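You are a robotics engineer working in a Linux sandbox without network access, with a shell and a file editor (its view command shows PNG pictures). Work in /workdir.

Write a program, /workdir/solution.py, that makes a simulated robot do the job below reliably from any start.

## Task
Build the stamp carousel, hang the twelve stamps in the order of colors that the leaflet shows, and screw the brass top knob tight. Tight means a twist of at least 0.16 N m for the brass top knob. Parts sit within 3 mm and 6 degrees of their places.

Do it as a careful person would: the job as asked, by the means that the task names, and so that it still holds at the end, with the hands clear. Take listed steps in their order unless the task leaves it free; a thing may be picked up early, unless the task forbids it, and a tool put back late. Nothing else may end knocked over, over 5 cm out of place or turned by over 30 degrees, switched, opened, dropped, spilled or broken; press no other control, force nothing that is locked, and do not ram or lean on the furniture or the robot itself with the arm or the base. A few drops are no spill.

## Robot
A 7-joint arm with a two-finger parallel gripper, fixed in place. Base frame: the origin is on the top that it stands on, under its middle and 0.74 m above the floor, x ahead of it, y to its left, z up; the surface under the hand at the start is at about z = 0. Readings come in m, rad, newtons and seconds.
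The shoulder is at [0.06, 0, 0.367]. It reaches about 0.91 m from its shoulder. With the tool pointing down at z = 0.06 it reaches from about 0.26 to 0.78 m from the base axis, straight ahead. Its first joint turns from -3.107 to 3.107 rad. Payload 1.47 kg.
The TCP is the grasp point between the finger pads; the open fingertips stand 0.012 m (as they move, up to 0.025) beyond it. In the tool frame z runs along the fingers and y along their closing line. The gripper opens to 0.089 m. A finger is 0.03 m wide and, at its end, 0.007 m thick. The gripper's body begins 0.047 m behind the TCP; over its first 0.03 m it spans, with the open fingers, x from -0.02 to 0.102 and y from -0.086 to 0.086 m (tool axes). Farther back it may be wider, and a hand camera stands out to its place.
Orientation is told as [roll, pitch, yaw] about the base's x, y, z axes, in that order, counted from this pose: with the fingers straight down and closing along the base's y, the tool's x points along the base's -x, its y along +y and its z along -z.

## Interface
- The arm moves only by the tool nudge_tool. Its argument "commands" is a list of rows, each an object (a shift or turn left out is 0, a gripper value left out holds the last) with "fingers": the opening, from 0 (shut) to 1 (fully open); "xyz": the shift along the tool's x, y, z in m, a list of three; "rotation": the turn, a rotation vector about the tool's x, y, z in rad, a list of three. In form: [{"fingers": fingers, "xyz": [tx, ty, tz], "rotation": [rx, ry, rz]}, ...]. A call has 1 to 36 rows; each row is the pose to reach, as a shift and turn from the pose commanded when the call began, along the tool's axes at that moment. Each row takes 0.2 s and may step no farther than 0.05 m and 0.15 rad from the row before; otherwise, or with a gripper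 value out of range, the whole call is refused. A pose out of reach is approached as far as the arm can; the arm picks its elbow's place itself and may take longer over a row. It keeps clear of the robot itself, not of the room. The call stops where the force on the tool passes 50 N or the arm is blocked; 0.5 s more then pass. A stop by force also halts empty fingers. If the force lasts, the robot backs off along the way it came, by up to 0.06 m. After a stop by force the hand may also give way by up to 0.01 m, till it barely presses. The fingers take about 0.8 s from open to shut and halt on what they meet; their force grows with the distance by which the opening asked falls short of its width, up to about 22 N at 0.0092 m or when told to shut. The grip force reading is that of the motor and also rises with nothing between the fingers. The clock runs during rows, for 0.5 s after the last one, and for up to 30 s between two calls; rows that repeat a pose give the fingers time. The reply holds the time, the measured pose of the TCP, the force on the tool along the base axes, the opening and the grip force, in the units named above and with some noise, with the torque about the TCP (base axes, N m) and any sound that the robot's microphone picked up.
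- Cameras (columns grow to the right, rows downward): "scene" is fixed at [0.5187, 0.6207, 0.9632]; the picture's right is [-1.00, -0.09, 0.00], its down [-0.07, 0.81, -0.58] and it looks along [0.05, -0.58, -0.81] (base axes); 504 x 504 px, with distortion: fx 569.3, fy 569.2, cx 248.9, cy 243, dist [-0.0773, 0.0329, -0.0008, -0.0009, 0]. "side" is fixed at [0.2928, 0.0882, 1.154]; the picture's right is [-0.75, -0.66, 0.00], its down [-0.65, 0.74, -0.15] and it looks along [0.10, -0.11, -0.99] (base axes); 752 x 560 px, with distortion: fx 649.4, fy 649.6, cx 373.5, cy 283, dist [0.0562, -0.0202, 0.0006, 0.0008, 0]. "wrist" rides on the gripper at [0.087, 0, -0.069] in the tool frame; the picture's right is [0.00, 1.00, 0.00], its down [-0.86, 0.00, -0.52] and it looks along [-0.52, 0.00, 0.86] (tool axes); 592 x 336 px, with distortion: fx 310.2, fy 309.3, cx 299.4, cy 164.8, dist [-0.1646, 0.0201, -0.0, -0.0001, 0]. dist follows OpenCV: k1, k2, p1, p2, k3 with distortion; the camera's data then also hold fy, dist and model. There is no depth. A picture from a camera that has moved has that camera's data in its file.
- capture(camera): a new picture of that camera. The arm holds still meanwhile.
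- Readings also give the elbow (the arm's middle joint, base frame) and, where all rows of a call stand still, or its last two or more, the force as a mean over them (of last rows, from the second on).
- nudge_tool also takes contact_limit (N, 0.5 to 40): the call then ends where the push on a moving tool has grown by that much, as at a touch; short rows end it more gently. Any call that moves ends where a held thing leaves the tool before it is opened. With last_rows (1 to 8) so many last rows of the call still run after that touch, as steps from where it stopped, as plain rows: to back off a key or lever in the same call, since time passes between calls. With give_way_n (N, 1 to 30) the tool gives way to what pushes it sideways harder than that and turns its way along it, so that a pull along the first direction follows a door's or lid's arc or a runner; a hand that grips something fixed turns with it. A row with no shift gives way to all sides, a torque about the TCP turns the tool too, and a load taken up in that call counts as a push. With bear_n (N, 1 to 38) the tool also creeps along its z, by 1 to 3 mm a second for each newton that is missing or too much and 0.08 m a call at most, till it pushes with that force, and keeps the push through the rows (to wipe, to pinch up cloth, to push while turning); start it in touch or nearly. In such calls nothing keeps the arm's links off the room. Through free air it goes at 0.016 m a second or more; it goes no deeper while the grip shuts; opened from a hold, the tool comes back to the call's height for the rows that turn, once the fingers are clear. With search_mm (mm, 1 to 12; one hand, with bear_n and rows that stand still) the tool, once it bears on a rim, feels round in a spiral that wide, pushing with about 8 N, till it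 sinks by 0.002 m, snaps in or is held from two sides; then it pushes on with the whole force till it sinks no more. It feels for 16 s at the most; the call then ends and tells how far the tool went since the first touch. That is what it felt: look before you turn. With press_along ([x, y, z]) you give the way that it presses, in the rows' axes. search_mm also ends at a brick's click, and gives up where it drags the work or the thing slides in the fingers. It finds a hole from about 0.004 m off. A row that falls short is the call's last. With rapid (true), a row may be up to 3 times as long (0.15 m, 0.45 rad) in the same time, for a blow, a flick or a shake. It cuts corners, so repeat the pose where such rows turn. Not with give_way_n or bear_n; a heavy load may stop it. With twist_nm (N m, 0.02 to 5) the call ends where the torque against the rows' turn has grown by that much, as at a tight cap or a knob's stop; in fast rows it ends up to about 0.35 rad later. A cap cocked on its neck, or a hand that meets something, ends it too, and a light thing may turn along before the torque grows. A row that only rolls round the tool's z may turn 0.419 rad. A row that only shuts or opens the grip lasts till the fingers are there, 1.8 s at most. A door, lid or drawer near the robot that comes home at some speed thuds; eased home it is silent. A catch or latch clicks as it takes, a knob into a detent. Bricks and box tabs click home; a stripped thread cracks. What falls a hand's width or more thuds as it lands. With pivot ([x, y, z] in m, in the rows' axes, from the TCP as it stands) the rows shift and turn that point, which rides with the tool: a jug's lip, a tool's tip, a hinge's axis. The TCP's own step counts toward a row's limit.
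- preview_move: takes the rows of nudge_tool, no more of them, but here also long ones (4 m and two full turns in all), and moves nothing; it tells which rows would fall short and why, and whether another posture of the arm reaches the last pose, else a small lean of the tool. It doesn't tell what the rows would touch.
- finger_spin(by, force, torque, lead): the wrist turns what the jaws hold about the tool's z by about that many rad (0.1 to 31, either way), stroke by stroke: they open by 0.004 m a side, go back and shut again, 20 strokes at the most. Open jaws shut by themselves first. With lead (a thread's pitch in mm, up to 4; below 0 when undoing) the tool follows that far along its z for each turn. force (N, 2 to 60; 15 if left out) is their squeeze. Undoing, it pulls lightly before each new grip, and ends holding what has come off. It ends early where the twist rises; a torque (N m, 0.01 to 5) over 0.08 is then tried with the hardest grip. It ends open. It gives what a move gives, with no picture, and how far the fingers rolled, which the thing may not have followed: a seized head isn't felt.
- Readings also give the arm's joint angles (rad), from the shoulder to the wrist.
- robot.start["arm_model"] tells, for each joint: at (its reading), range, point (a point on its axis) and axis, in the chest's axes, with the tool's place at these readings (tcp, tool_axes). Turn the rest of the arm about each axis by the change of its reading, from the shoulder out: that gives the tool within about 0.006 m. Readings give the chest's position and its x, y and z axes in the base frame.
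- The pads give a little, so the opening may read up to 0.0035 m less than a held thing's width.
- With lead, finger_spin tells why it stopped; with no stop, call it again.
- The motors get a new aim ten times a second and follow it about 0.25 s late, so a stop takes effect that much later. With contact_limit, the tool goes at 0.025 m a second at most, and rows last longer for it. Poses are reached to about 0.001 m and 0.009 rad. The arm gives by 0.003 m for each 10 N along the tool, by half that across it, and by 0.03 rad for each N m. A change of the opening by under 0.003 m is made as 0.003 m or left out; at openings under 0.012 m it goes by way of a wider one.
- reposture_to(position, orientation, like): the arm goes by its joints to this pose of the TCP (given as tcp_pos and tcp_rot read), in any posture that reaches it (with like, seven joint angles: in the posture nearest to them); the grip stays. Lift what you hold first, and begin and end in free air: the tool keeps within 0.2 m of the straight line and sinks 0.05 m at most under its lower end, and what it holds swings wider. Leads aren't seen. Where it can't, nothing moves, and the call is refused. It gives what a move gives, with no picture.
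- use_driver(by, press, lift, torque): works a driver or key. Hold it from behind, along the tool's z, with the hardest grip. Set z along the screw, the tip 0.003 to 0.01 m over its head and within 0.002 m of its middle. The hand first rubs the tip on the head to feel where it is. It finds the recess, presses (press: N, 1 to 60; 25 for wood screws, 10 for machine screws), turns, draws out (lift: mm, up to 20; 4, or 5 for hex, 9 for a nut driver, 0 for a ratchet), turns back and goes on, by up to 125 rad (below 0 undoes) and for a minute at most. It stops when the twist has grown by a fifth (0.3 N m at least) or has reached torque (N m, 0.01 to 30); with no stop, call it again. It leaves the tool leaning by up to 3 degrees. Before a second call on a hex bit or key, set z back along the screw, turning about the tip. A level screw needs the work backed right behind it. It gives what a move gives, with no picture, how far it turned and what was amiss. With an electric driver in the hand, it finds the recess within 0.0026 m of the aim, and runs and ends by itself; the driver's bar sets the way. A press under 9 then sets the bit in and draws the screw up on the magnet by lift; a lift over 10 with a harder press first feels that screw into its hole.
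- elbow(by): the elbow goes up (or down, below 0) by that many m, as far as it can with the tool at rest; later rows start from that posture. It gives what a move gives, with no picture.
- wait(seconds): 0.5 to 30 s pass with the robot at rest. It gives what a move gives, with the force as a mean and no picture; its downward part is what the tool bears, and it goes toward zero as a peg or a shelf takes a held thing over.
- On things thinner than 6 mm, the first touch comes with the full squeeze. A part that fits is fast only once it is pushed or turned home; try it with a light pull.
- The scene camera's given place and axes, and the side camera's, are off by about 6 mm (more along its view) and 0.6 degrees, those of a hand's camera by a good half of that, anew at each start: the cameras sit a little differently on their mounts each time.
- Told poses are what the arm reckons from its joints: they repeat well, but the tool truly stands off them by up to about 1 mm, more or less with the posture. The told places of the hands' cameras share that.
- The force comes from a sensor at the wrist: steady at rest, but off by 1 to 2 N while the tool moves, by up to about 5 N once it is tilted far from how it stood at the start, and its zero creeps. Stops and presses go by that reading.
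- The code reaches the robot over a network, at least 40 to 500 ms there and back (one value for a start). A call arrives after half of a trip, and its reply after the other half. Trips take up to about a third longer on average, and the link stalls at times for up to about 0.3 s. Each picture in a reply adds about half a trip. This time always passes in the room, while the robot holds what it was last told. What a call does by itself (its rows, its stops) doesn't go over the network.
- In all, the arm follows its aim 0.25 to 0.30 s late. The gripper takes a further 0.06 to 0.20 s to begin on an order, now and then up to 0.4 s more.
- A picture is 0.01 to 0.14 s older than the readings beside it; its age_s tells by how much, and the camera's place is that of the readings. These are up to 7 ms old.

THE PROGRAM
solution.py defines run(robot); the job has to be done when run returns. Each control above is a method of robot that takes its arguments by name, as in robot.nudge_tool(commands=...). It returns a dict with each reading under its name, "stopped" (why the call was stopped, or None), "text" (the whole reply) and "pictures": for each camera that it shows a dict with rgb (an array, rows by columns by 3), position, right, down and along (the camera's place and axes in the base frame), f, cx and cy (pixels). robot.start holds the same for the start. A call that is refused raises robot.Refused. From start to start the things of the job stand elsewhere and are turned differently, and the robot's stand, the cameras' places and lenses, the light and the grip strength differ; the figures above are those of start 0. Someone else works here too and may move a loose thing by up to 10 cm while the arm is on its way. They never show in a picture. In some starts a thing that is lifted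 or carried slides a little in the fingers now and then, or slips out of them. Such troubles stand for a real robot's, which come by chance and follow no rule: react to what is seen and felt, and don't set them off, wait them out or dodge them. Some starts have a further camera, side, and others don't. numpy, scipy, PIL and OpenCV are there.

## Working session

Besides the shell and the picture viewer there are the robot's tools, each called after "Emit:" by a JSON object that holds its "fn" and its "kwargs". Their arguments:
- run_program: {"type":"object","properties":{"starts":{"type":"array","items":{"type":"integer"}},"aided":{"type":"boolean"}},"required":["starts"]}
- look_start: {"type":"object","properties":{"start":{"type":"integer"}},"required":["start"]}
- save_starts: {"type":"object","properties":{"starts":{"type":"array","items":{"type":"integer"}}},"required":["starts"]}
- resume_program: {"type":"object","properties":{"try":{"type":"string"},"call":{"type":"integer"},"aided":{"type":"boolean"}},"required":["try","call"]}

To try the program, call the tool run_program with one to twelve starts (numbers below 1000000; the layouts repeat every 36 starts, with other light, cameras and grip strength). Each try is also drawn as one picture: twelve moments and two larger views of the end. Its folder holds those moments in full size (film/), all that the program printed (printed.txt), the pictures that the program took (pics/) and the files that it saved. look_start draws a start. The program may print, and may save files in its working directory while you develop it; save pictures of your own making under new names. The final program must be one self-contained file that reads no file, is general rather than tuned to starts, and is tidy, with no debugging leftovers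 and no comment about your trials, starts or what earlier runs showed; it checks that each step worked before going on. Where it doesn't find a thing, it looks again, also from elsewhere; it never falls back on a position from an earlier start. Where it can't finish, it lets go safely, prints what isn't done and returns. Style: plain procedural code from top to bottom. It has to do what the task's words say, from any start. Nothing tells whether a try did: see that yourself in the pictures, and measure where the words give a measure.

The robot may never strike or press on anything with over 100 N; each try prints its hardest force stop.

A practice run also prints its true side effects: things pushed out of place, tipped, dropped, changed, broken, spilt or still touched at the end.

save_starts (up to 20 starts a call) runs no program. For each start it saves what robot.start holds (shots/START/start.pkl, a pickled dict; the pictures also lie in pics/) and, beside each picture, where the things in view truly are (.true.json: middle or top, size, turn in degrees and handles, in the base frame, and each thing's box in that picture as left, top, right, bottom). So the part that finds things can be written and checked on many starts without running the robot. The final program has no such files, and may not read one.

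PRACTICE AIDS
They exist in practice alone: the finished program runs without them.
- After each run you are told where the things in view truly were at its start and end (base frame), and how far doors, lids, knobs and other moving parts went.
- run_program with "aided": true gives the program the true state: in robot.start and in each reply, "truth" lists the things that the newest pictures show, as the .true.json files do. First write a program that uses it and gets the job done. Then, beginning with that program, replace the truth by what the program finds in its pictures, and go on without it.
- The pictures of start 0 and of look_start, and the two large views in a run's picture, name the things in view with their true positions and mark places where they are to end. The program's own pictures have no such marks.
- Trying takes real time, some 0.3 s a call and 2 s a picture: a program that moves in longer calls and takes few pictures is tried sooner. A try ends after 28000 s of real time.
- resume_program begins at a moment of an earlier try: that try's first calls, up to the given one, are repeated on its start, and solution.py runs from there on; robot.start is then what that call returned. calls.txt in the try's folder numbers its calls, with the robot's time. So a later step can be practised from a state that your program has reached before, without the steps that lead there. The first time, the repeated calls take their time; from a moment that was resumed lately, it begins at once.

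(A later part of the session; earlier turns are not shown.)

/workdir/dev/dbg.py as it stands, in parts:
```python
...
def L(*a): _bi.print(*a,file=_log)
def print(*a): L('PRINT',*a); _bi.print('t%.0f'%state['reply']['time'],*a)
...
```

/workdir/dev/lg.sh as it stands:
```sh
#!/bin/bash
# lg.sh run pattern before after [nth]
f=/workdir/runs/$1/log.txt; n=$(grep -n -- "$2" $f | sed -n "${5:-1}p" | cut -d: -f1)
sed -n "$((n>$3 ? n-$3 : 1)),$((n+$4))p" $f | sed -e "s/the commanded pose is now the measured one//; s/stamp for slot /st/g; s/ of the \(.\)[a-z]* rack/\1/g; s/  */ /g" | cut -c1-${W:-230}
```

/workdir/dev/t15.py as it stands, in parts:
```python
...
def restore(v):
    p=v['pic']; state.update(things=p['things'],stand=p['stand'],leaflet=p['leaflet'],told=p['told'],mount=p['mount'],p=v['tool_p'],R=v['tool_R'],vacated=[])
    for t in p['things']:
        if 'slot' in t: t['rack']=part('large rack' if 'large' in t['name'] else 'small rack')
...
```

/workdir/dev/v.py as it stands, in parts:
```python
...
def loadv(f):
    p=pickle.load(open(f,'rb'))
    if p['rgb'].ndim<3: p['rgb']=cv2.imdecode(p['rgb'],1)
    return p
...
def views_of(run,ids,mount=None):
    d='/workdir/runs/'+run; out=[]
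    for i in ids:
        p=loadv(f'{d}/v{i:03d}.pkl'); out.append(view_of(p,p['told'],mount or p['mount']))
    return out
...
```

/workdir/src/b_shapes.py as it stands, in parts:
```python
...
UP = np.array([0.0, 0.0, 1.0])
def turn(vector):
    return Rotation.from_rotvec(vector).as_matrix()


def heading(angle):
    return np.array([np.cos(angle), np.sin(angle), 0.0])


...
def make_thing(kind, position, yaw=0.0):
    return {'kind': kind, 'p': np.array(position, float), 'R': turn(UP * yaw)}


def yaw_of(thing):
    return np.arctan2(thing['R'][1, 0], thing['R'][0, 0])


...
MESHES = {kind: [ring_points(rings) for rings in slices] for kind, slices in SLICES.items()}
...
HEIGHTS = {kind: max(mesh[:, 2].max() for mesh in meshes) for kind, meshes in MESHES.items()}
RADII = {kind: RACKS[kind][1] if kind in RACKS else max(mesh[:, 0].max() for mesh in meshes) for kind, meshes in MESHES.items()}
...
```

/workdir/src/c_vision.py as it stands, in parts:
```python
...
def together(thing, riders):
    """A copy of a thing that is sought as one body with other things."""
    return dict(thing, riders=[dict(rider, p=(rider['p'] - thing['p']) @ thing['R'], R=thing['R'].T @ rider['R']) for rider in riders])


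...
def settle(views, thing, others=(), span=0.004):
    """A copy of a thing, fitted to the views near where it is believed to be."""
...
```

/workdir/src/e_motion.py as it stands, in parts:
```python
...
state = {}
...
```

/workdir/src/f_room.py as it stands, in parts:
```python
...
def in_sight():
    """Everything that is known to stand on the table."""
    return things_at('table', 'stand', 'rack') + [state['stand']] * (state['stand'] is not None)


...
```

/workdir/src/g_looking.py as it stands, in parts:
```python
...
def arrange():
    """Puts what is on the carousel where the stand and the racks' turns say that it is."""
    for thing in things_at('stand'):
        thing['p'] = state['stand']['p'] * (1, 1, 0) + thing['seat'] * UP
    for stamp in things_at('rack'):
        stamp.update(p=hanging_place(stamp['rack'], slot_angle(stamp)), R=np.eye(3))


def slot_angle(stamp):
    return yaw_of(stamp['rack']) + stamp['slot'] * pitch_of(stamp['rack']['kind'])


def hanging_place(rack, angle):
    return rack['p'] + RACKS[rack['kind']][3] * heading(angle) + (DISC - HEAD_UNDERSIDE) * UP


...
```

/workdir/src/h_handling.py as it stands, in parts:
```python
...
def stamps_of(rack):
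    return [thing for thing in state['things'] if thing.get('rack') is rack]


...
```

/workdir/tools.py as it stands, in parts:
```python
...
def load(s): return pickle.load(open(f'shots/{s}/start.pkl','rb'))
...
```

```bash
cd /workdir; python - <<'E'
import numpy as np
np.set_printoptions(precision=1,suppress=True,linewidth=200)
r=np.load('dev/heads.npy')
for s in np.unique(r[:,8]):
    q=r[r[:,8]==s]; print(int(s),'true',q[:,7]); print('   tilt',q[:,5])
E
ls runs/015_start5 | grep -v pkl; tail -c 2500 runs/015_start5/printed.txt
```

```text
0 true [-0.2 -2.3 -0.2 -1.2 -0.2 -2.2 -1.2 -0.4 -0.4 -3.5 -0.5  0.   0.   nan]
   tilt [ 0.4 -1.1  0.2 -0.5 -0.5 -1.6 -0.7  0.2  0.4 -2.2 -0.9 -1.2 -1.2  6.9]
2 true [-1.7 -0.8 -2.2 -1.7 -1.7 -0.8 -1.3 -2.6  0.1  0.8  nan -0.7]
   tilt [ 0.2 -0.5 -1.  -0.9 -0.9 -1.1 -0.6 -1.2  0.  -0.1 -0.4 -0.4]
3 true [ 0.1 -0.9 -0.9 -0.9 -0.9 -0.9 -0.9 -0.8  0.1  nan  nan]
   tilt [ 0.6  0.4 -0.6  0.  -0.6 -0.1 -0.5  0.2 -0.7 -0.2  6.2]
4 true [-0.3 -0.3 -3.1 -0.3 -0.3 -2.3 -1.7 -3.   2.  -0.2 -0.2  nan]
   tilt [ 0.6  0.4 -2.1 -0.   0.4 -1.6 -1.4 -1.6 -0.1 -0.4 -0.7  9.7]
5 true [-0.9 -1.9 -0.8 -0.9 -2.9 -2.8 -1.8 -0.8  0.2  1.   nan  0.9]
   tilt [-0.1 -2.1 -0.6 -0.4 -2.5 -2.2 -1.3 -0.4 -0.6  0.  -1.7 -0.4]
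7 true [-1.2  0.1 -0.2 -0.2 -0.2 -0.2  0.8 -1.1 -0.5 -2.2  nan -1.  -1.3 -1.6 -2.2 -1.6  nan  nan -0.8 -1.  -2.2  0.2]
   tilt [-0.7  0.5  0.2 -0.9 -0.2 -0.2  0.1 -0.4 -0.4 -2.4 -1.6 -0.9 -1.5 -2.5 -2.  -1.6 -1.4 -1.3 -1.3 -1.1 -2.5  0.1]
8 true [ 0.1  0.1 -0.9  0.1 -0.9  0.1 -0.9 -1.4  0.1  nan  nan  0.1  nan  nan  nan]
   tilt [ 0.3  0.2 -0.2 -0.  -0.5  0.6 -0.4 -0.5 -0.4 -0.9  9.  -0.6 -0.5 -1.3  6.1]
11 true [-0.  -0.8 -1.5 -0.1  2.1  0.7 -0.   0.  -2.   nan -1.   0.   0.  -2.1]
   tilt [ 0.4 -0.1 -0.7  0.  -0.1  0.5 -0.1 -0.1 -2.  -2.1 -1.1 -0.4 -0.2 -2.3]
12 true [-1.4 -1.4 -2.2  0.  -2.2 -0.8 -0.8 -1.8 -0.6  nan -1.7 -0.6 -2.2 -0.6]
   tilt [-0.5 -0.9 -1.6 -0.1 -1.8 -0.3 -1.  -1.6 -0.5 -0.9 -1.7 -1.  -1.7 -0.8]
13 true [ 0.1 -0.9 -0.9  0.2 -0.9 -0.9 -0.9 -0.4 -0.6  nan  nan]
   tilt [ 1.   0.3 -0.6  0.   0.2 -0.   0.1 -0.1 -0.8 -0.4  5.7]
24 true [-1.   3.  -1.  -1.   3.1  0.1  0.   0.  -0.8 -2.  -0.8 -2.  -1.5 -1.  -1.5 -2.  -2.9 -2.  -1.5 -1.5 -2.8  0.  -0.7  nan -2.7 -2.1]
   tilt [ 0.1  0.8  0.1 -0.6  0.2  0.3  0.4  0.3 -0.7 -1.4 -0.4 -2.1 -0.9 -1.  -1.1 -1.7 -2.4 -2.1 -0.8 -0.9 -2.3  0.2 -1.  -2.3 -2.  -1.4]
calls.txt
film
film.png
log.txt
pics
printed.txt
solution.py
t956 Done.
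```

```bash
cd /workdir; W=250 dev/lg.sh 015_start5 "insert_stamp" 0 38 5
```

```text
> insert_stamp st8l@[ 0.2413 -0.2886 0.004 ] 2.3000
>> pick st8l@[ 0.2413 -0.2886 0.004 ]
>>> plan_grasp st8l@[ 0.2413 -0.2886 0.004 ]
<<< plan_grasp {'cost': 0.152, 'yaw': -3.11, 'lean': 0.2, 'opening': 0.04, 'room': 0.019}
 [133] nudge16 t316 [0.2586, -0.2879, 0.1435] [0.0, -0.2, -3.11] F [0.1, 0.1, 0.3] w 0.04 q [-0.4, 0.1, -0.5, 2.6, -0.2, 0.6, -0.7]
 [134] picture v039 wrist 
 [135] nudge17 t321 [0.2434, -0.2889, 0.0697] [-0.0, -0.2, -3.12] F [0.1, 0.2, 0.2] w 0.04 q [-0.5, 0.3, -0.4, 2.6, -0.1, 0.4, -0.9]
 [136] nudge1 t322 [0.2435, -0.2889, 0.0699] [-0.0, -0.2, -3.12] F [0.1, 0.1, 0.4] w 0.0231 q [-0.5, 0.3, -0.4, 2.6, -0.1, 0.4, -0.9]
 [137] picture v040 wrist true-held pink stamp world [-0.0013 0.0008 0.0004] tool [-0.0013 -0.0008 -0.0001] {'size': [0.03, 0.03, 0.056], 'yaw': -135.0, 'tilt': 2, 'foot_top_z': [0.004, 0.061]}
>>> check_slide
<<< check_slide part seen: 0.7036 [-0. 0.0002 0. ] in hand: 0.4904 0.5858 [14.4 4.4] -0.6452
>>> lift
 [138] nudge6 t324 [0.2433, -0.2883, 0.1354] [-0.0, -0.2, -3.12] F [0.2, 0.0, 0.0] w 0.0231 q [-0.4, 0.1, -0.5, 2.6, -0.2, 0.6, -0.8]
>> see_rack large rack@[0.4153 0.0206 0.072 ] 2.3044
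 [139] nudge20 t329 [0.3419, 0.1043, 0.2384] [0.0, -0.26, -0.83] F [0.1, 0.2, 0.2] w 0.0231 q [0.4, -0.5, 0.1, 2.8, -0.3, 0.8, -1.6]
 [140] picture v041 wrist true-held pink stamp world [-0. -0.001 0.0016] tool [-0.0011 -0.0007 -0.0014] {'size': [0.03, 0.03, 0.056], 'yaw': -4.0, 'tilt': 4, 'foot_top_z': [0.173, 0.231]}
<< see_rack large rack seen: 0.7329 [ 0.0001 -0.0006 0. ] 3.0986 0.0044 large rack colours seen: 4 1.0556 1.7454
>> check_slide
<< check_slide in hand: 0.7956 0.7858 [-1.8 0.5] 0.0033
 [141] nudge6 t331 [0.3472, 0.0947, 0.1159] [-0.0, -0.2, -0.83] F [0.1, 0.3, 0.1] w 0.0231 q [0.3, -0.0, 0.1, 2.9, -0.6, 0.3, -1.4]
 [142] nudge10 t334 [0.3705, 0.0686, 0.1156] [-0.0, -0.2, -0.83] F [0.1, 0.2, -0.1] w 0.0231 q [0.2, -0.0, -0.0, 2.8, -0.7, 0.3, -1.5]
> seat_stamp st8l@[ 0.0107 -0. 0.0651] 1.5146
 [143] nudge13 t337 [0.4189, 0.0859, 0.113] [-0.0, -0.2, -1.62] F [-0.2, 0.3, 0.0] w 0.0231 q [0.3, 0.2, 0.0, 2.5, -0.4, 0.5, -0.9]
 [144] nudge5 t339 [0.4188, 0.0857, 0.1036] [0.0, -0.19, -1.62] F [0.3, 0.2, 2.3] w 0.0231 q [0.3, 0.2, 0.0, 2.5, -0.4, 0.5, -0.9]
>> release rack
 [145] nudge1 t340 [0.4186, 0.0855, 0.1024] [0.0, -0.2, -1.62] F [0.2, 0.2, 0.2] w 0.0341 q [0.3, 0.2, 0.0, 2.5, -0.4, 0.5, -0.9]
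 [146] nudge6 t342 [0.4186, 0.0976, 0.1609] [0.0, -0.19, -1.62] F [0.3, 0.3, 0.2] w 0.0341 q [0.3, 0.0, 0.1, 2.5, -0.3, 0.7, -0.9]
> inspect_slot st8l@[0.4189 0.0835 0.0394] 2.3000
>> see_rack large rack@[0.4153 0.0206 0.072 ] 1.9071
 [147] nudge5 t344 [0.3805, 0.124, 0.2417] [-0.0, -0.26, -1.24] F [0.1, 0.2, 0.1] w 0.0889 q [0.4, -0.3, 0.1, 2.6, -0.3, 0.9, -1.2]
 [148] picture v042 wrist 
<< see_rack large rack seen: 0.8040 [ 0.0002 -0.0004 0. ] 2.3165 0.0170 large rack colours seen: 5 0.4939 2.2634
< inspect_slot head seen: 0.9041 [-0.0013 -0.0007 0. ] 0.0902
> insert_stamp st1l@[ 0.1973 -0.2447 0.004 ] 2.3000
>> pick st1l@[ 0.1973 -0.2447 0.004 ]
>>> plan_grasp st1l@[ 0.1973 -0.2447 0.004 ]
<<< plan_grasp {'cost': 0.018, 'yaw': -2.709, 'lean': 0.2, 'opening': 0.04, 'room': 0.033}
 [149] nudge15 t348 [0.2135, -0.2365, 0.1417] [-0.0, -0.2, -2.71] F [0.1, 0.3, 0.2] w 0.04 q [-0.4, -0.2, -0.5, 2.8, -0.5, 0.6, -0.9]
 [150] picture v043 wrist 
```

```bash
cd /workdir; cat > dev/t28.py <<'E'
import re,glob,numpy as np
np.set_printoptions(precision=1,suppress=True,linewidth=200)
r=np.load('dev/heads.npy'); out=[]
for d in sorted(glob.glob('runs/015_start*')):
    s=int(d.split('start')[1]); held=[]; 
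    for l in open(d+'/log.txt'):
        if l.startswith('> insert_stamp'): held=[]; ih=[]
        if 'take_hung' in l: held=[]
        m=re.search(r"true-held \w+ stamp world \[(.*?)\] tool \[(.*?)\].*'tilt': (\d+)",l)
        if m: held.append([1000*float(x) for x in m.group(2).split()]+[int(m.group(3))])
        m=re.search(r"in hand: \S+ \S+ \[(.*?)\]",l)
        if m and held: ih.append(float(m.group(1).split()[0]))
        m=re.search(r'picture v(\d+)',l)
        if m: pic=int(m.group(1))
        if 'head seen' in l and len(held)==2:
            q=r[(r[:,8]==s)&(r[:,9]==pic)]
            if len(q) and not np.isnan(q[0,7]): out.append([s,*held[0],held[1][0],ih[-1],q[0,7],q[0,5]])
o=np.array(out); print(len(o)); print('mean',o.mean(0),'sd',o.std(0)); print(np.corrcoef(o[:,[1,5,7,8]].T).round(2)*10)
print(o[o[:,7]<-2.1])
E
python dev/t28.py
```

```text
120
mean [ 8.2 -0.3 -0.  -0.5  1.2 -0.4 -0.3 -0.7 -0.5] sd [6.6 0.9 0.7 0.5 0.9 1.  1.  1.1 0.7]
[[10.   8.3  3.3  3.5]
 [ 8.3 10.   3.7  4.5]
 [ 3.3  3.7 10.   7.1]
 [ 3.5  4.5  7.1 10. ]]
[[ 0.  -0.7 -0.8 -0.2  1.  -0.5  0.3 -2.3 -1.1]
 [ 0.   0.7 -1.2 -0.5  1.   0.1  0.7 -2.2 -1.6]
 [12.   0.2 -0.  -1.4  2.   0.3 -1.3 -2.2 -1.6]
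 [12.  -0.5 -0.4 -0.3  2.  -0.7 -1.6 -2.2 -1.8]
 [12.  -0.1 -1.1 -0.3  2.  -1.1 -1.6 -2.2 -1.7]
 [ 2.  -1.2 -0.4 -0.1  1.  -1.3 -1.6 -2.2 -1. ]
 [ 2.  -0.6 -0.1 -0.2  0.  -1.2 -1.4 -2.6 -1.2]
 [24.  -1.7 -0.3 -0.   0.  -2.3 -0.8 -2.8 -2.3]
 [ 4.  -1.8 -0.5  0.   1.  -2.3 -1.9 -3.1 -2.1]
 [ 4.  -2.2  0.4  0.1  0.  -2.1 -1.9 -2.3 -1.6]
 [ 4.  -1.6 -0.  -0.   1.  -0.8 -1.3 -3.  -1.6]
 [ 5.  -1.3 -0.8 -0.1  2.  -1.1 -1.8 -2.9 -2.5]
 [ 5.  -1.7  0.7 -0.   2.  -2.5 -1.8 -2.8 -2.2]
 [ 7.  -1.9  1.1  0.   0.  -2.4 -1.6 -2.2 -2.4]]
```

```bash
cd /workdir; cat > dev/t29.py <<'E'
from t15 import *
r=np.load('dev/heads.npy')
for q in r[(r[:,7]>1.9)|(r[:,7]<-2.85)]:
    p=loadv('runs/015_start%d/v%03d.pkl'%(q[8],q[9])); T=p['truth']; S=[t for t in T if 'stand' in t['name']][0]; K=[t for t in T if 'rack' in t['name'] and t['centre'][2]>0.05]
    print(int(q[8]),int(q[9]),q[[5,7]].round(1),'stand',S['centre'],S['tilt'],'believed',p['stand']['p'][:2],[(k['centre'],k['tilt']) for k in K])
    print('    ',[(t['name'][:3],round(1000*np.linalg.norm((np.array(t['centre'])-S['centre'])[:2]),1),t['tilt']) for t in T if t['name'].endswith('stamp') and t['centre'][2]>0.04])
E
cd dev; python t29.py | cut -c1-260
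```

```text
0 60 [-2.2 -3.5] stand [0.441, -0.002, 0.115] 0 believed [ 0.4415 -0.0034] [([0.442, -0.003, 0.082], 1)]
     [('red', np.float64(62.0), 1), ('ora', np.float64(61.4), 1), ('yel', np.float64(59.5), 1), ('gre', np.float64(61.1), 1), ('tea', np.float64(61.6), 1), ('blu', np.float64(64.1), 1), ('pur', np.float64(63.9), 1), ('pin', np.float64(64.3), 1)]
11 42 [-0.1  2.1] stand [0.317, 0.322, 0.115] 0 believed [0.3152 0.3226] [([0.317, 0.322, 0.082], 2)]
     [('red', np.float64(65.1), 5), ('tea', np.float64(62.9), 2), ('blu', np.float64(63.1), 2), ('pur', np.float64(61.6), 2), ('pin', np.float64(63.0), 2)]
24 30 [0.8 3. ] stand [0.404, 0.036, 0.115] 0 believed [0.4029 0.037 ] [([0.404, 0.035, 0.082], 2)]
     [('gre', np.float64(63.0), 2), ('tea', np.float64(66.0), 6)]
24 42 [0.2 3.1] stand [0.404, 0.036, 0.115] 0 believed [0.4029 0.037 ] [([0.404, 0.035, 0.082], 1)]
     [('gre', np.float64(64.0), 1), ('tea', np.float64(64.4), 1), ('blu', np.float64(63.0), 1), ('pur', np.float64(62.3), 1), ('pin', np.float64(66.1), 6)]
24 63 [-2.4 -2.9] stand [0.404, 0.036, 0.115] 0 believed [0.4029 0.037 ] [([0.404, 0.036, 0.082], 2)]
     [('red', np.float64(62.0), 2), ('ora', np.float64(62.9), 2), ('yel', np.float64(64.0), 2), ('gre', np.float64(62.9), 2), ('tea', np.float64(62.0), 2), ('blu', np.float64(62.2), 2), ('pur', np.float64(61.0), 2), ('pin', np.float64(60.1), 2)]
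4 34 [-2.1 -3.1] stand [0.401, -0.366, 0.115] 0 believed [ 0.4021 -0.3674] [([0.4, -0.366, 0.082], 2)]
     [('yel', np.float64(63.0), 2), ('gre', np.float64(62.4), 2), ('tea', np.float64(59.9), 2)]
4 54 [-1.6 -3. ] stand [0.401, -0.366, 0.115] 0 believed [ 0.4021 -0.3674] [([0.401, -0.367, 0.082], 1)]
     [('red', np.float64(60.7), 1), ('ora', np.float64(60.0), 1), ('yel', np.float64(62.2), 1), ('gre', np.float64(62.8), 1), ('tea', np.float64(62.4), 1), ('blu', np.float64(64.1), 1), ('pur', np.float64(63.5), 1), ('pin', np.float64(61.4), 1)]
4 69 [-0.1  2. ] stand [0.401, -0.366, 0.115] 0 believed [ 0.4024 -0.3674] [([0.401, -0.367, 0.082], 1), ([0.401, -0.366, 0.152], 1)]
     [('red', np.float64(61.1), 1), ('ora', np.float64(60.2), 1), ('yel', np.float64(62.4), 1), ('gre', np.float64(63.0), 1), ('tea', np.float64(61.9), 1), ('blu', np.float64(64.3), 1), ('pur', np.float64(64.4), 1), ('pin', np.float64(61.4), 1), ('whi', np.flo
5 42 [-2.5 -2.9] stand [0.414, 0.022, 0.115] 0 believed [0.4153 0.0206] [([0.414, 0.022, 0.082], 2)]
     [('gre', np.float64(63.0), 2), ('tea', np.float64(62.3), 2), ('blu', np.float64(63.1), 2), ('pur', np.float64(62.4), 2), ('pin', np.float64(60.1), 2)]
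```

```bash
cd /workdir; cat > dev/t29.py <<'E'
from t15 import *
for d in sorted(glob.glob('runs/015_start*')):
    hist={}; S=None
    for f in sorted(glob.glob(d+'/v*.pkl')):
        p=pickle.load(open(f,'rb')); T=p['truth'] or []
        S=([t for t in T if 'stand' in t['name']]+[S])[0]
        h=[t for t in p['things'] if t['where']=='hand']
        for t in T:
            r=1000*np.linalg.norm((np.array(t['centre'])-S['centre'])[:2]) if S else 999
            if t['name'].endswith('stamp') and r<70 and (abs(t['centre'][2]-0.067)<0.006 or abs(t['centre'][2]-0.137)<0.006): hist.setdefault(t['name'][:4],[]).append((int(f[-7:-4]),round(r),t['tilt'],bool(h and h[0]['kind']=='stamp' and p['tag']!='see_rack')))
    for k,v in hist.items():
        if max(x[2] for x in v)>3: print(d[-8:],k,' '.join('%d:%d/%d%s'%(a,b,c,'h'*e) for a,b,c,e in (v[:7]+v[-2:])))
    last=[v[-1] for v in hist.values()]; print(d[-8:],'last r',[x[1] for x in last],'tilt',[x[2] for x in last])
E
cd dev; python t29.py | cut -c1-260
```

```text
5_start0 last r [62, 62, 64, 64, 64, 62, 61, 59, 40, 42, 41] tilt [2, 2, 2, 2, 2, 2, 2, 2, 1, 1, 1]
5_start1 last r [] tilt []
_start11 red  42:65/5 43:65/5 44:65/5h 45:65/5 46:62/2 47:62/2 48:62/2h 104:62/1 105:63/1
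_start11 last r [60, 61, 62, 64, 63, 64, 63, 62, 39, 40, 39] tilt [1, 1, 1, 1, 1, 1, 1, 1, 1, 1, 1]
_start12 last r [61, 62, 62, 64, 63, 64, 63, 60, 40, 40, 41] tilt [1, 1, 1, 1, 1, 1, 1, 1, 1, 1, 1]
_start13 last r [62, 63, 63, 64, 63, 62, 62, 63, 41] tilt [1, 1, 1, 1, 1, 1, 1, 1, 1]
5_start2 last r [62, 62, 63, 63, 61, 62, 62, 61, 39, 39, 41] tilt [2, 2, 2, 2, 2, 2, 2, 2, 1, 1, 1]
_start24 teal 30:66/6 31:66/6 32:66/6h 33:66/6 34:65/6 35:65/6 36:65/6h 112:62/1 113:62/1
_start24 pink 42:66/6 43:66/6 44:66/6h 45:66/6 46:67/7 47:67/7 48:67/7h 112:61/1 113:61/1
_start24 last r [63, 62, 63, 62, 61, 62, 62, 63, 40, 39, 40] tilt [1, 1, 1, 1, 1, 1, 1, 1, 1, 1, 1]
5_start3 last r [62, 62, 63, 63, 63, 64, 62, 62, 42] tilt [2, 2, 2, 2, 2, 2, 2, 2, 1]
5_start4 whit 69:43/7 70:43/7 71:43/7h 72:43/7 73:41/1 74:41/1 75:41/1h 255:41/1 256:41/1
5_start4 last r [62, 63, 62, 64, 64, 61, 61, 61, 41, 42, 41] tilt [1, 1, 1, 1, 1, 1, 1, 1, 1, 1, 1]
5_start5 last r [62, 61, 62, 62, 61, 62, 62, 63, 40, 40, 41] tilt [1, 1, 1, 1, 1, 1, 1, 1, 1, 1, 1]
5_start7 last r [62, 62, 62, 62, 64, 63, 64, 63, 41, 40, 41] tilt [1, 1, 1, 1, 1, 1, 1, 1, 1, 1, 1]
5_start8 last r [62, 62, 63, 64, 63, 64, 62, 62, 42] tilt [2, 2, 2, 2, 2, 2, 2, 2, 2]
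```

```bash
cd /workdir; cat > dev/t30.py <<'E'
from t15 import *
ims=[]
for run,i,box in (('015_start24',30,None),('015_start24',31,None),('015_start24',32,None),('015_start24',33,None)):
    print(i,loadv(f'runs/{run}/v{i:03d}.pkl')['tag'])
p=loadv('runs/015_start2/v018.pkl')['rgb']; q=loadv('runs/015_start24/v030.pkl')['rgb']
a=cv2.resize(p[40:336,100:500],None,fx=2.5,fy=2.5,interpolation=cv2.INTER_CUBIC); b=cv2.resize(q[70:236,200:400],None,fx=5,fy=5,interpolation=cv2.INTER_CUBIC)
cv2.imwrite('view/a.png',np.vstack([a,b])[...,::-1])
E
cd dev; python t30.py
```

```text
30 see_rack
31 pick
32 pick
33 see_rack
```

View /workdir/view/a.png

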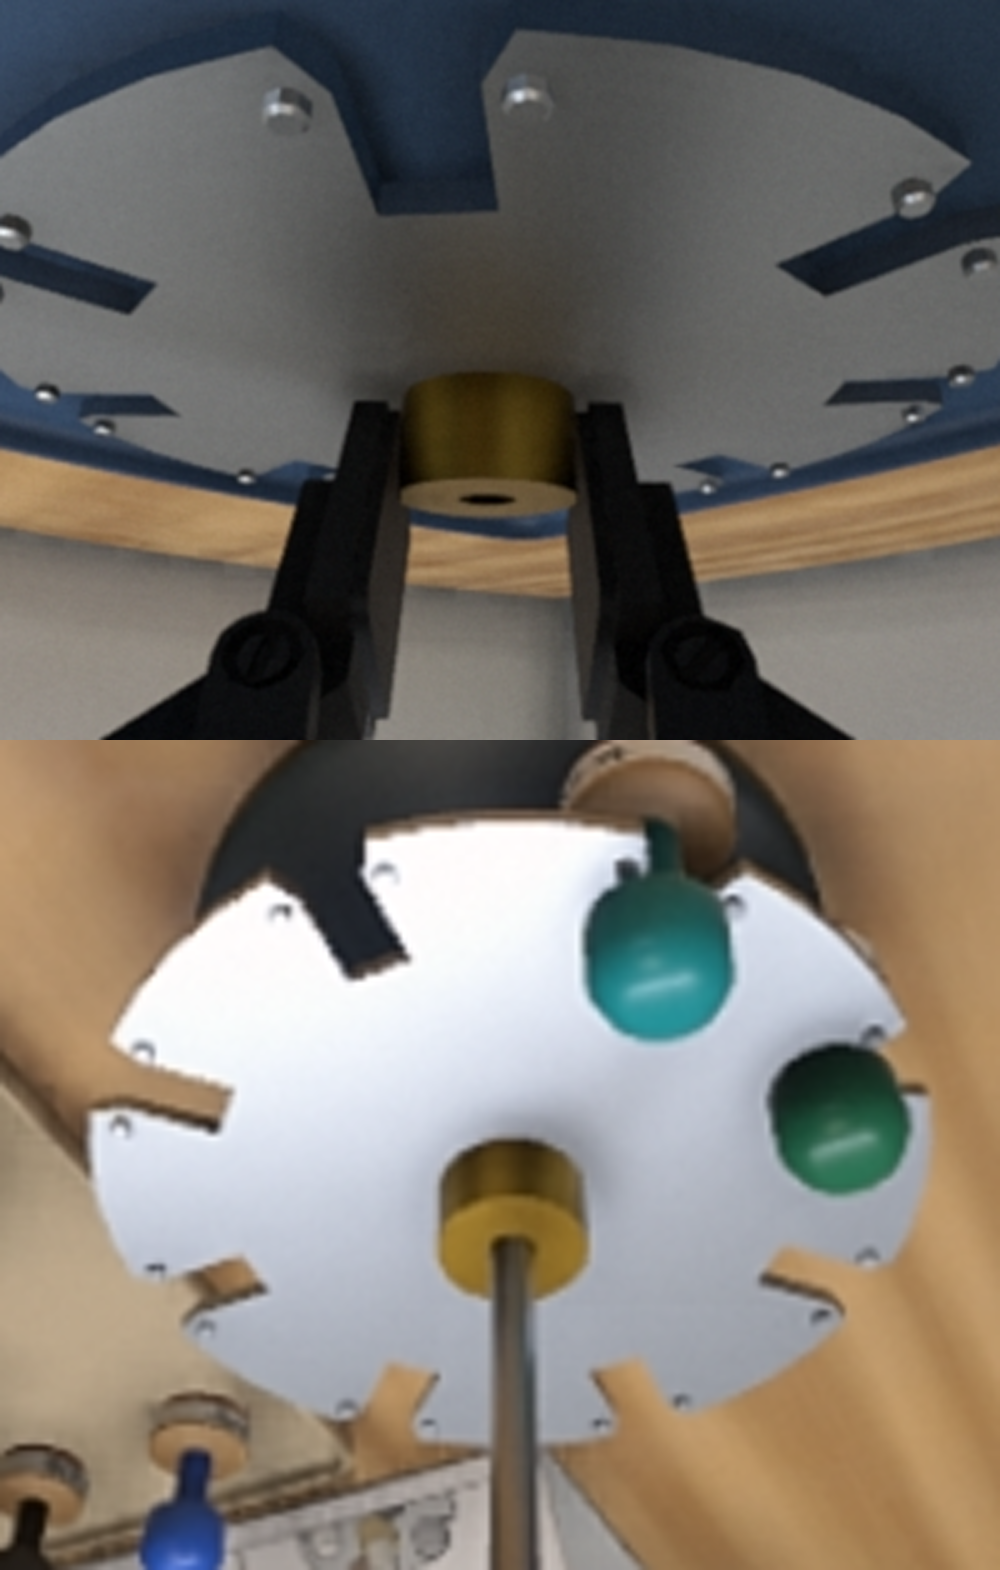

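```bash
cd /workdir; cat > dev/t28.py <<'E'
import re,glob,numpy as np,ast
np.set_printoptions(precision=1,suppress=True,linewidth=200)
r=np.load('dev/heads.npy'); out=[]
def g(l):
    m=re.search(r't\d+ (\[.*?\]) (\[.*?\]) F (\[.*?\])',l); return [np.array(ast.literal_eval(m.group(k))) for k in (1,2,3)]
for d in sorted(glob.glob('runs/015_start*')):
    s=int(d.split('start')[1]); L=open(d+'/log.txt').read().split('\n')
    for i,l in enumerate(L):
        if l.startswith('> seat_stamp') and 'nudge10' in L[i-1] and 'nudge' in L[i+2]:
            o,a,b,c=g(L[i-2]),g(L[i-1]),g(L[i+1]),g(L[i+2])
            rad=lambda x:-np.array([np.cos(x[1][2]),np.sin(x[1][2]),0])@(x[2]-o[2])
            ih=[float(re.search(r"in hand: \S+ \S+ \[(.*?)\]",x).group(1).split()[0]) for x in L[i-4:i] if 'in hand' in x][0]
            for j in range(i,i+14):
                m=re.search(r'picture v(\d+)',L[j])
                if m: break
            q=r[(r[:,8]==s)&(r[:,9]==int(m.group(1)))] if m else []
            if len(q) and q[0,0]>0.5: out.append([s,q[0,9],rad(a),rad(b),rad(c),ih,q[0,5],q[0,6],q[0,7]])
o=np.array(out); o=o[np.argsort(o[:,6])]
for k in range(0,len(o),16): print(o[k:k+16,2:8].mean(0),'max F',o[k:k+16,2:5].max(0))
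ok=np.abs(o[:,5])<4; print(np.corrcoef(o[ok,5],o[ok,6])[0,1].round(2),np.polyfit(o[ok,5],o[ok,6],1),o[:,6].std().round(2))
print(o[np.nan_to_num(o[:,8])>1.9])
E
python dev/t28.py
```

```text
[ 0.1 -0.1 -0.2 -0.7 -0.6 -0.8] max F [0.5 0.3 0.5]
0.58 [ 0.4 -0.3] 0.75
[[ 4.  69.   0.  -0.4 -0.6 -1.  -0.1 -1.6  2. ]]
```

```bash
cd /workdir; sed -i "s/'nudge10' in L\[i-1\]/re.search('nudge1[01]',L[i-1])/" dev/t28.py; python dev/t28.py
```

```text
[ 0.3  0.2  0.1 -1.2 -2.  -0.9] max F [2.3 1.4 0.8]
[ 0.1  0.  -0.  -0.6 -1.2 -1. ] max F [0.5 0.4 0.7]
[ 0.2 -0.1 -0.2 -0.3 -0.8 -1. ] max F [0.4 0.4 0.4]
[ 0.1  0.  -0.2 -0.3 -0.5 -0.8] max F [0.5 0.4 0.4]
[ 0.1 -0.  -0.1 -0.2 -0.3 -0.6] max F [0.4 0.5 0.7]
[ 0.  -0.1 -0.4 -0.  -0.  -0.6] max F [0.4 0.4 0.6]
[ 0.1  0.1 -0.2  0.5  0.2 -0.4] max F [0.4 0.7 0.7]
[ 0.1  0.  -0.4 -0.1  0.5 -0.1] max F [0.4 0.5 0. ]
0.44 [ 0.4 -0.4] 0.76
[[11.  42.  -0.1  0.4  0.6  0.2 -0.1 -0.9  2.1]
 [ 4.  69.   0.  -0.4 -0.6 -1.  -0.1 -1.6  2. ]
 [24.  42.   0.4  0.1 -0.   0.8  0.2 -1.2  3.1]
 [24.  30.   0.3  0.   0.  -1.   0.8  0.   3. ]]
```

```bash
cd /workdir; cat > dev/t31.py <<'E'
from t15 import *
import re
from multiprocessing import Pool
def one(a):
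    d,pic,name=a
    v=views_of(d[5:],(pic,))[0]; restore(v)
    st=[t for t in state['things'] if t['name']==name][0]; rack=st['rack']
    if st['where']!='rack': return None
    hung=[s for s in stamps_of(rack) if s['where']=='rack']
    others=[t for t in in_sight() if t is not rack and not any(t is s for s in hung)]
    f=settle([v],together(rack,hung),others,0.006); rack['R']=turn(UP*yaw_of(f)); arrange(); a=slot_angle(st)
    others=[t for t in in_sight() if t is not st and t is not rack]
    place=hanging_place(rack,a)
    head=max([settle([v],make_thing('head',place+o*heading(a)),others,0.005) for o in (0,0.011)],key=lambda h:h['match'])
    if head['match']<0.5: return None
    # the base alone
    others=[t for t in in_sight() if t is not st]+[head]
    base=settle([v],dict(head,kind='foot'),others,0.006)
    T=[t for t in v['pic']['truth'] if t['name'].endswith('stamp') and t['centre'][2]>0.04]
    t=min(T,key=lambda t:np.linalg.norm((t['centre']-head['p'])[:2])) if T else None
    tilt=t['tilt'] if t and np.linalg.norm((t['centre']-head['p'])[:2])<0.01 else np.nan
    return [base['match'],*(1000*turn(-UP*a)@(base['p']-head['p']))[:2],tilt,int(d.split('start')[1]),pic,rack['kind']=='small rack']
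MESHES['foot']=MESHES['stamp'][:1]; HEIGHTS['foot']=0.012; RADII['foot']=0.015
jobs=[]
for d in sorted(glob.glob('runs/015_start*')):
    for l in open(d+'/log.txt'):
        m=re.search(r'picture v(\d+)',l)
        if m: pic=int(m.group(1))
        m=re.match(r'>+ inspect_slot (stamp for slot (\d) of the (\w+) rack)',l)
        if m: name=m.group(1)
        if 'head seen' in l: jobs.append((d,pic,name))
r=np.array([x for x in Pool(4).map(one,jobs) if x],float); np.set_printoptions(precision=2)
for small in (0,1):
    q=r[(r[:,6]==small)&~(r[:,3]>3)]; print(len(q),'match',np.percentile(q[:,0],[0,5,50]),'rad',np.percentile(q[:,1],[0,5,50,95,100]),'tan',np.percentile(q[:,2],[0,5,50,95,100]))
print(r[r[:,3]>3]); print(r[np.argsort(-r[:,1])[:8]])
E
cd dev; nproc; time python t31.py
```

```text
2
99 match [0.77 0.82 0.9 ] rad [-1.87 -1.72 -1.36 -1.01 -0.84] tan [-1.26 -0.91 -0.28  0.66  0.94]
54 match [0.49 0.53 0.67] rad [-2.25 -1.98 -1.36 -0.65 -0.57] tan [-2.05 -1.63 -1.22  0.85  1.03]
[[ 0.96  2.2  -2.23  5.   11.   42.    0.  ]
 [ 0.98  3.27  0.27  6.   24.   30.    0.  ]
 [ 0.98  2.96 -2.3   6.   24.   42.    0.  ]
 [ 0.79  2.65 -3.64  7.    4.   69.    1.  ]]
[[ 0.98  3.27  0.27  6.   24.   30.    0.  ]
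 [ 0.98  2.96 -2.3   6.   24.   42.    0.  ]
 [ 0.79  2.65 -3.64  7.    4.   69.    1.  ]
 [ 0.96  2.2  -2.23  5.   11.   42.    0.  ]
 [ 0.88 -0.57 -1.39  1.    4.   73.    1.  ]
 [ 0.6  -0.58 -1.58  1.    0.   94.    1.  ]
 [ 0.67 -0.65 -1.31  2.    0.   87.    1.  ]
 [ 0.54 -0.65 -1.51   nan  2.   79.    1.  ]]
real	0m44.094s
user	1m23.807s
sys	0m2.536s
```

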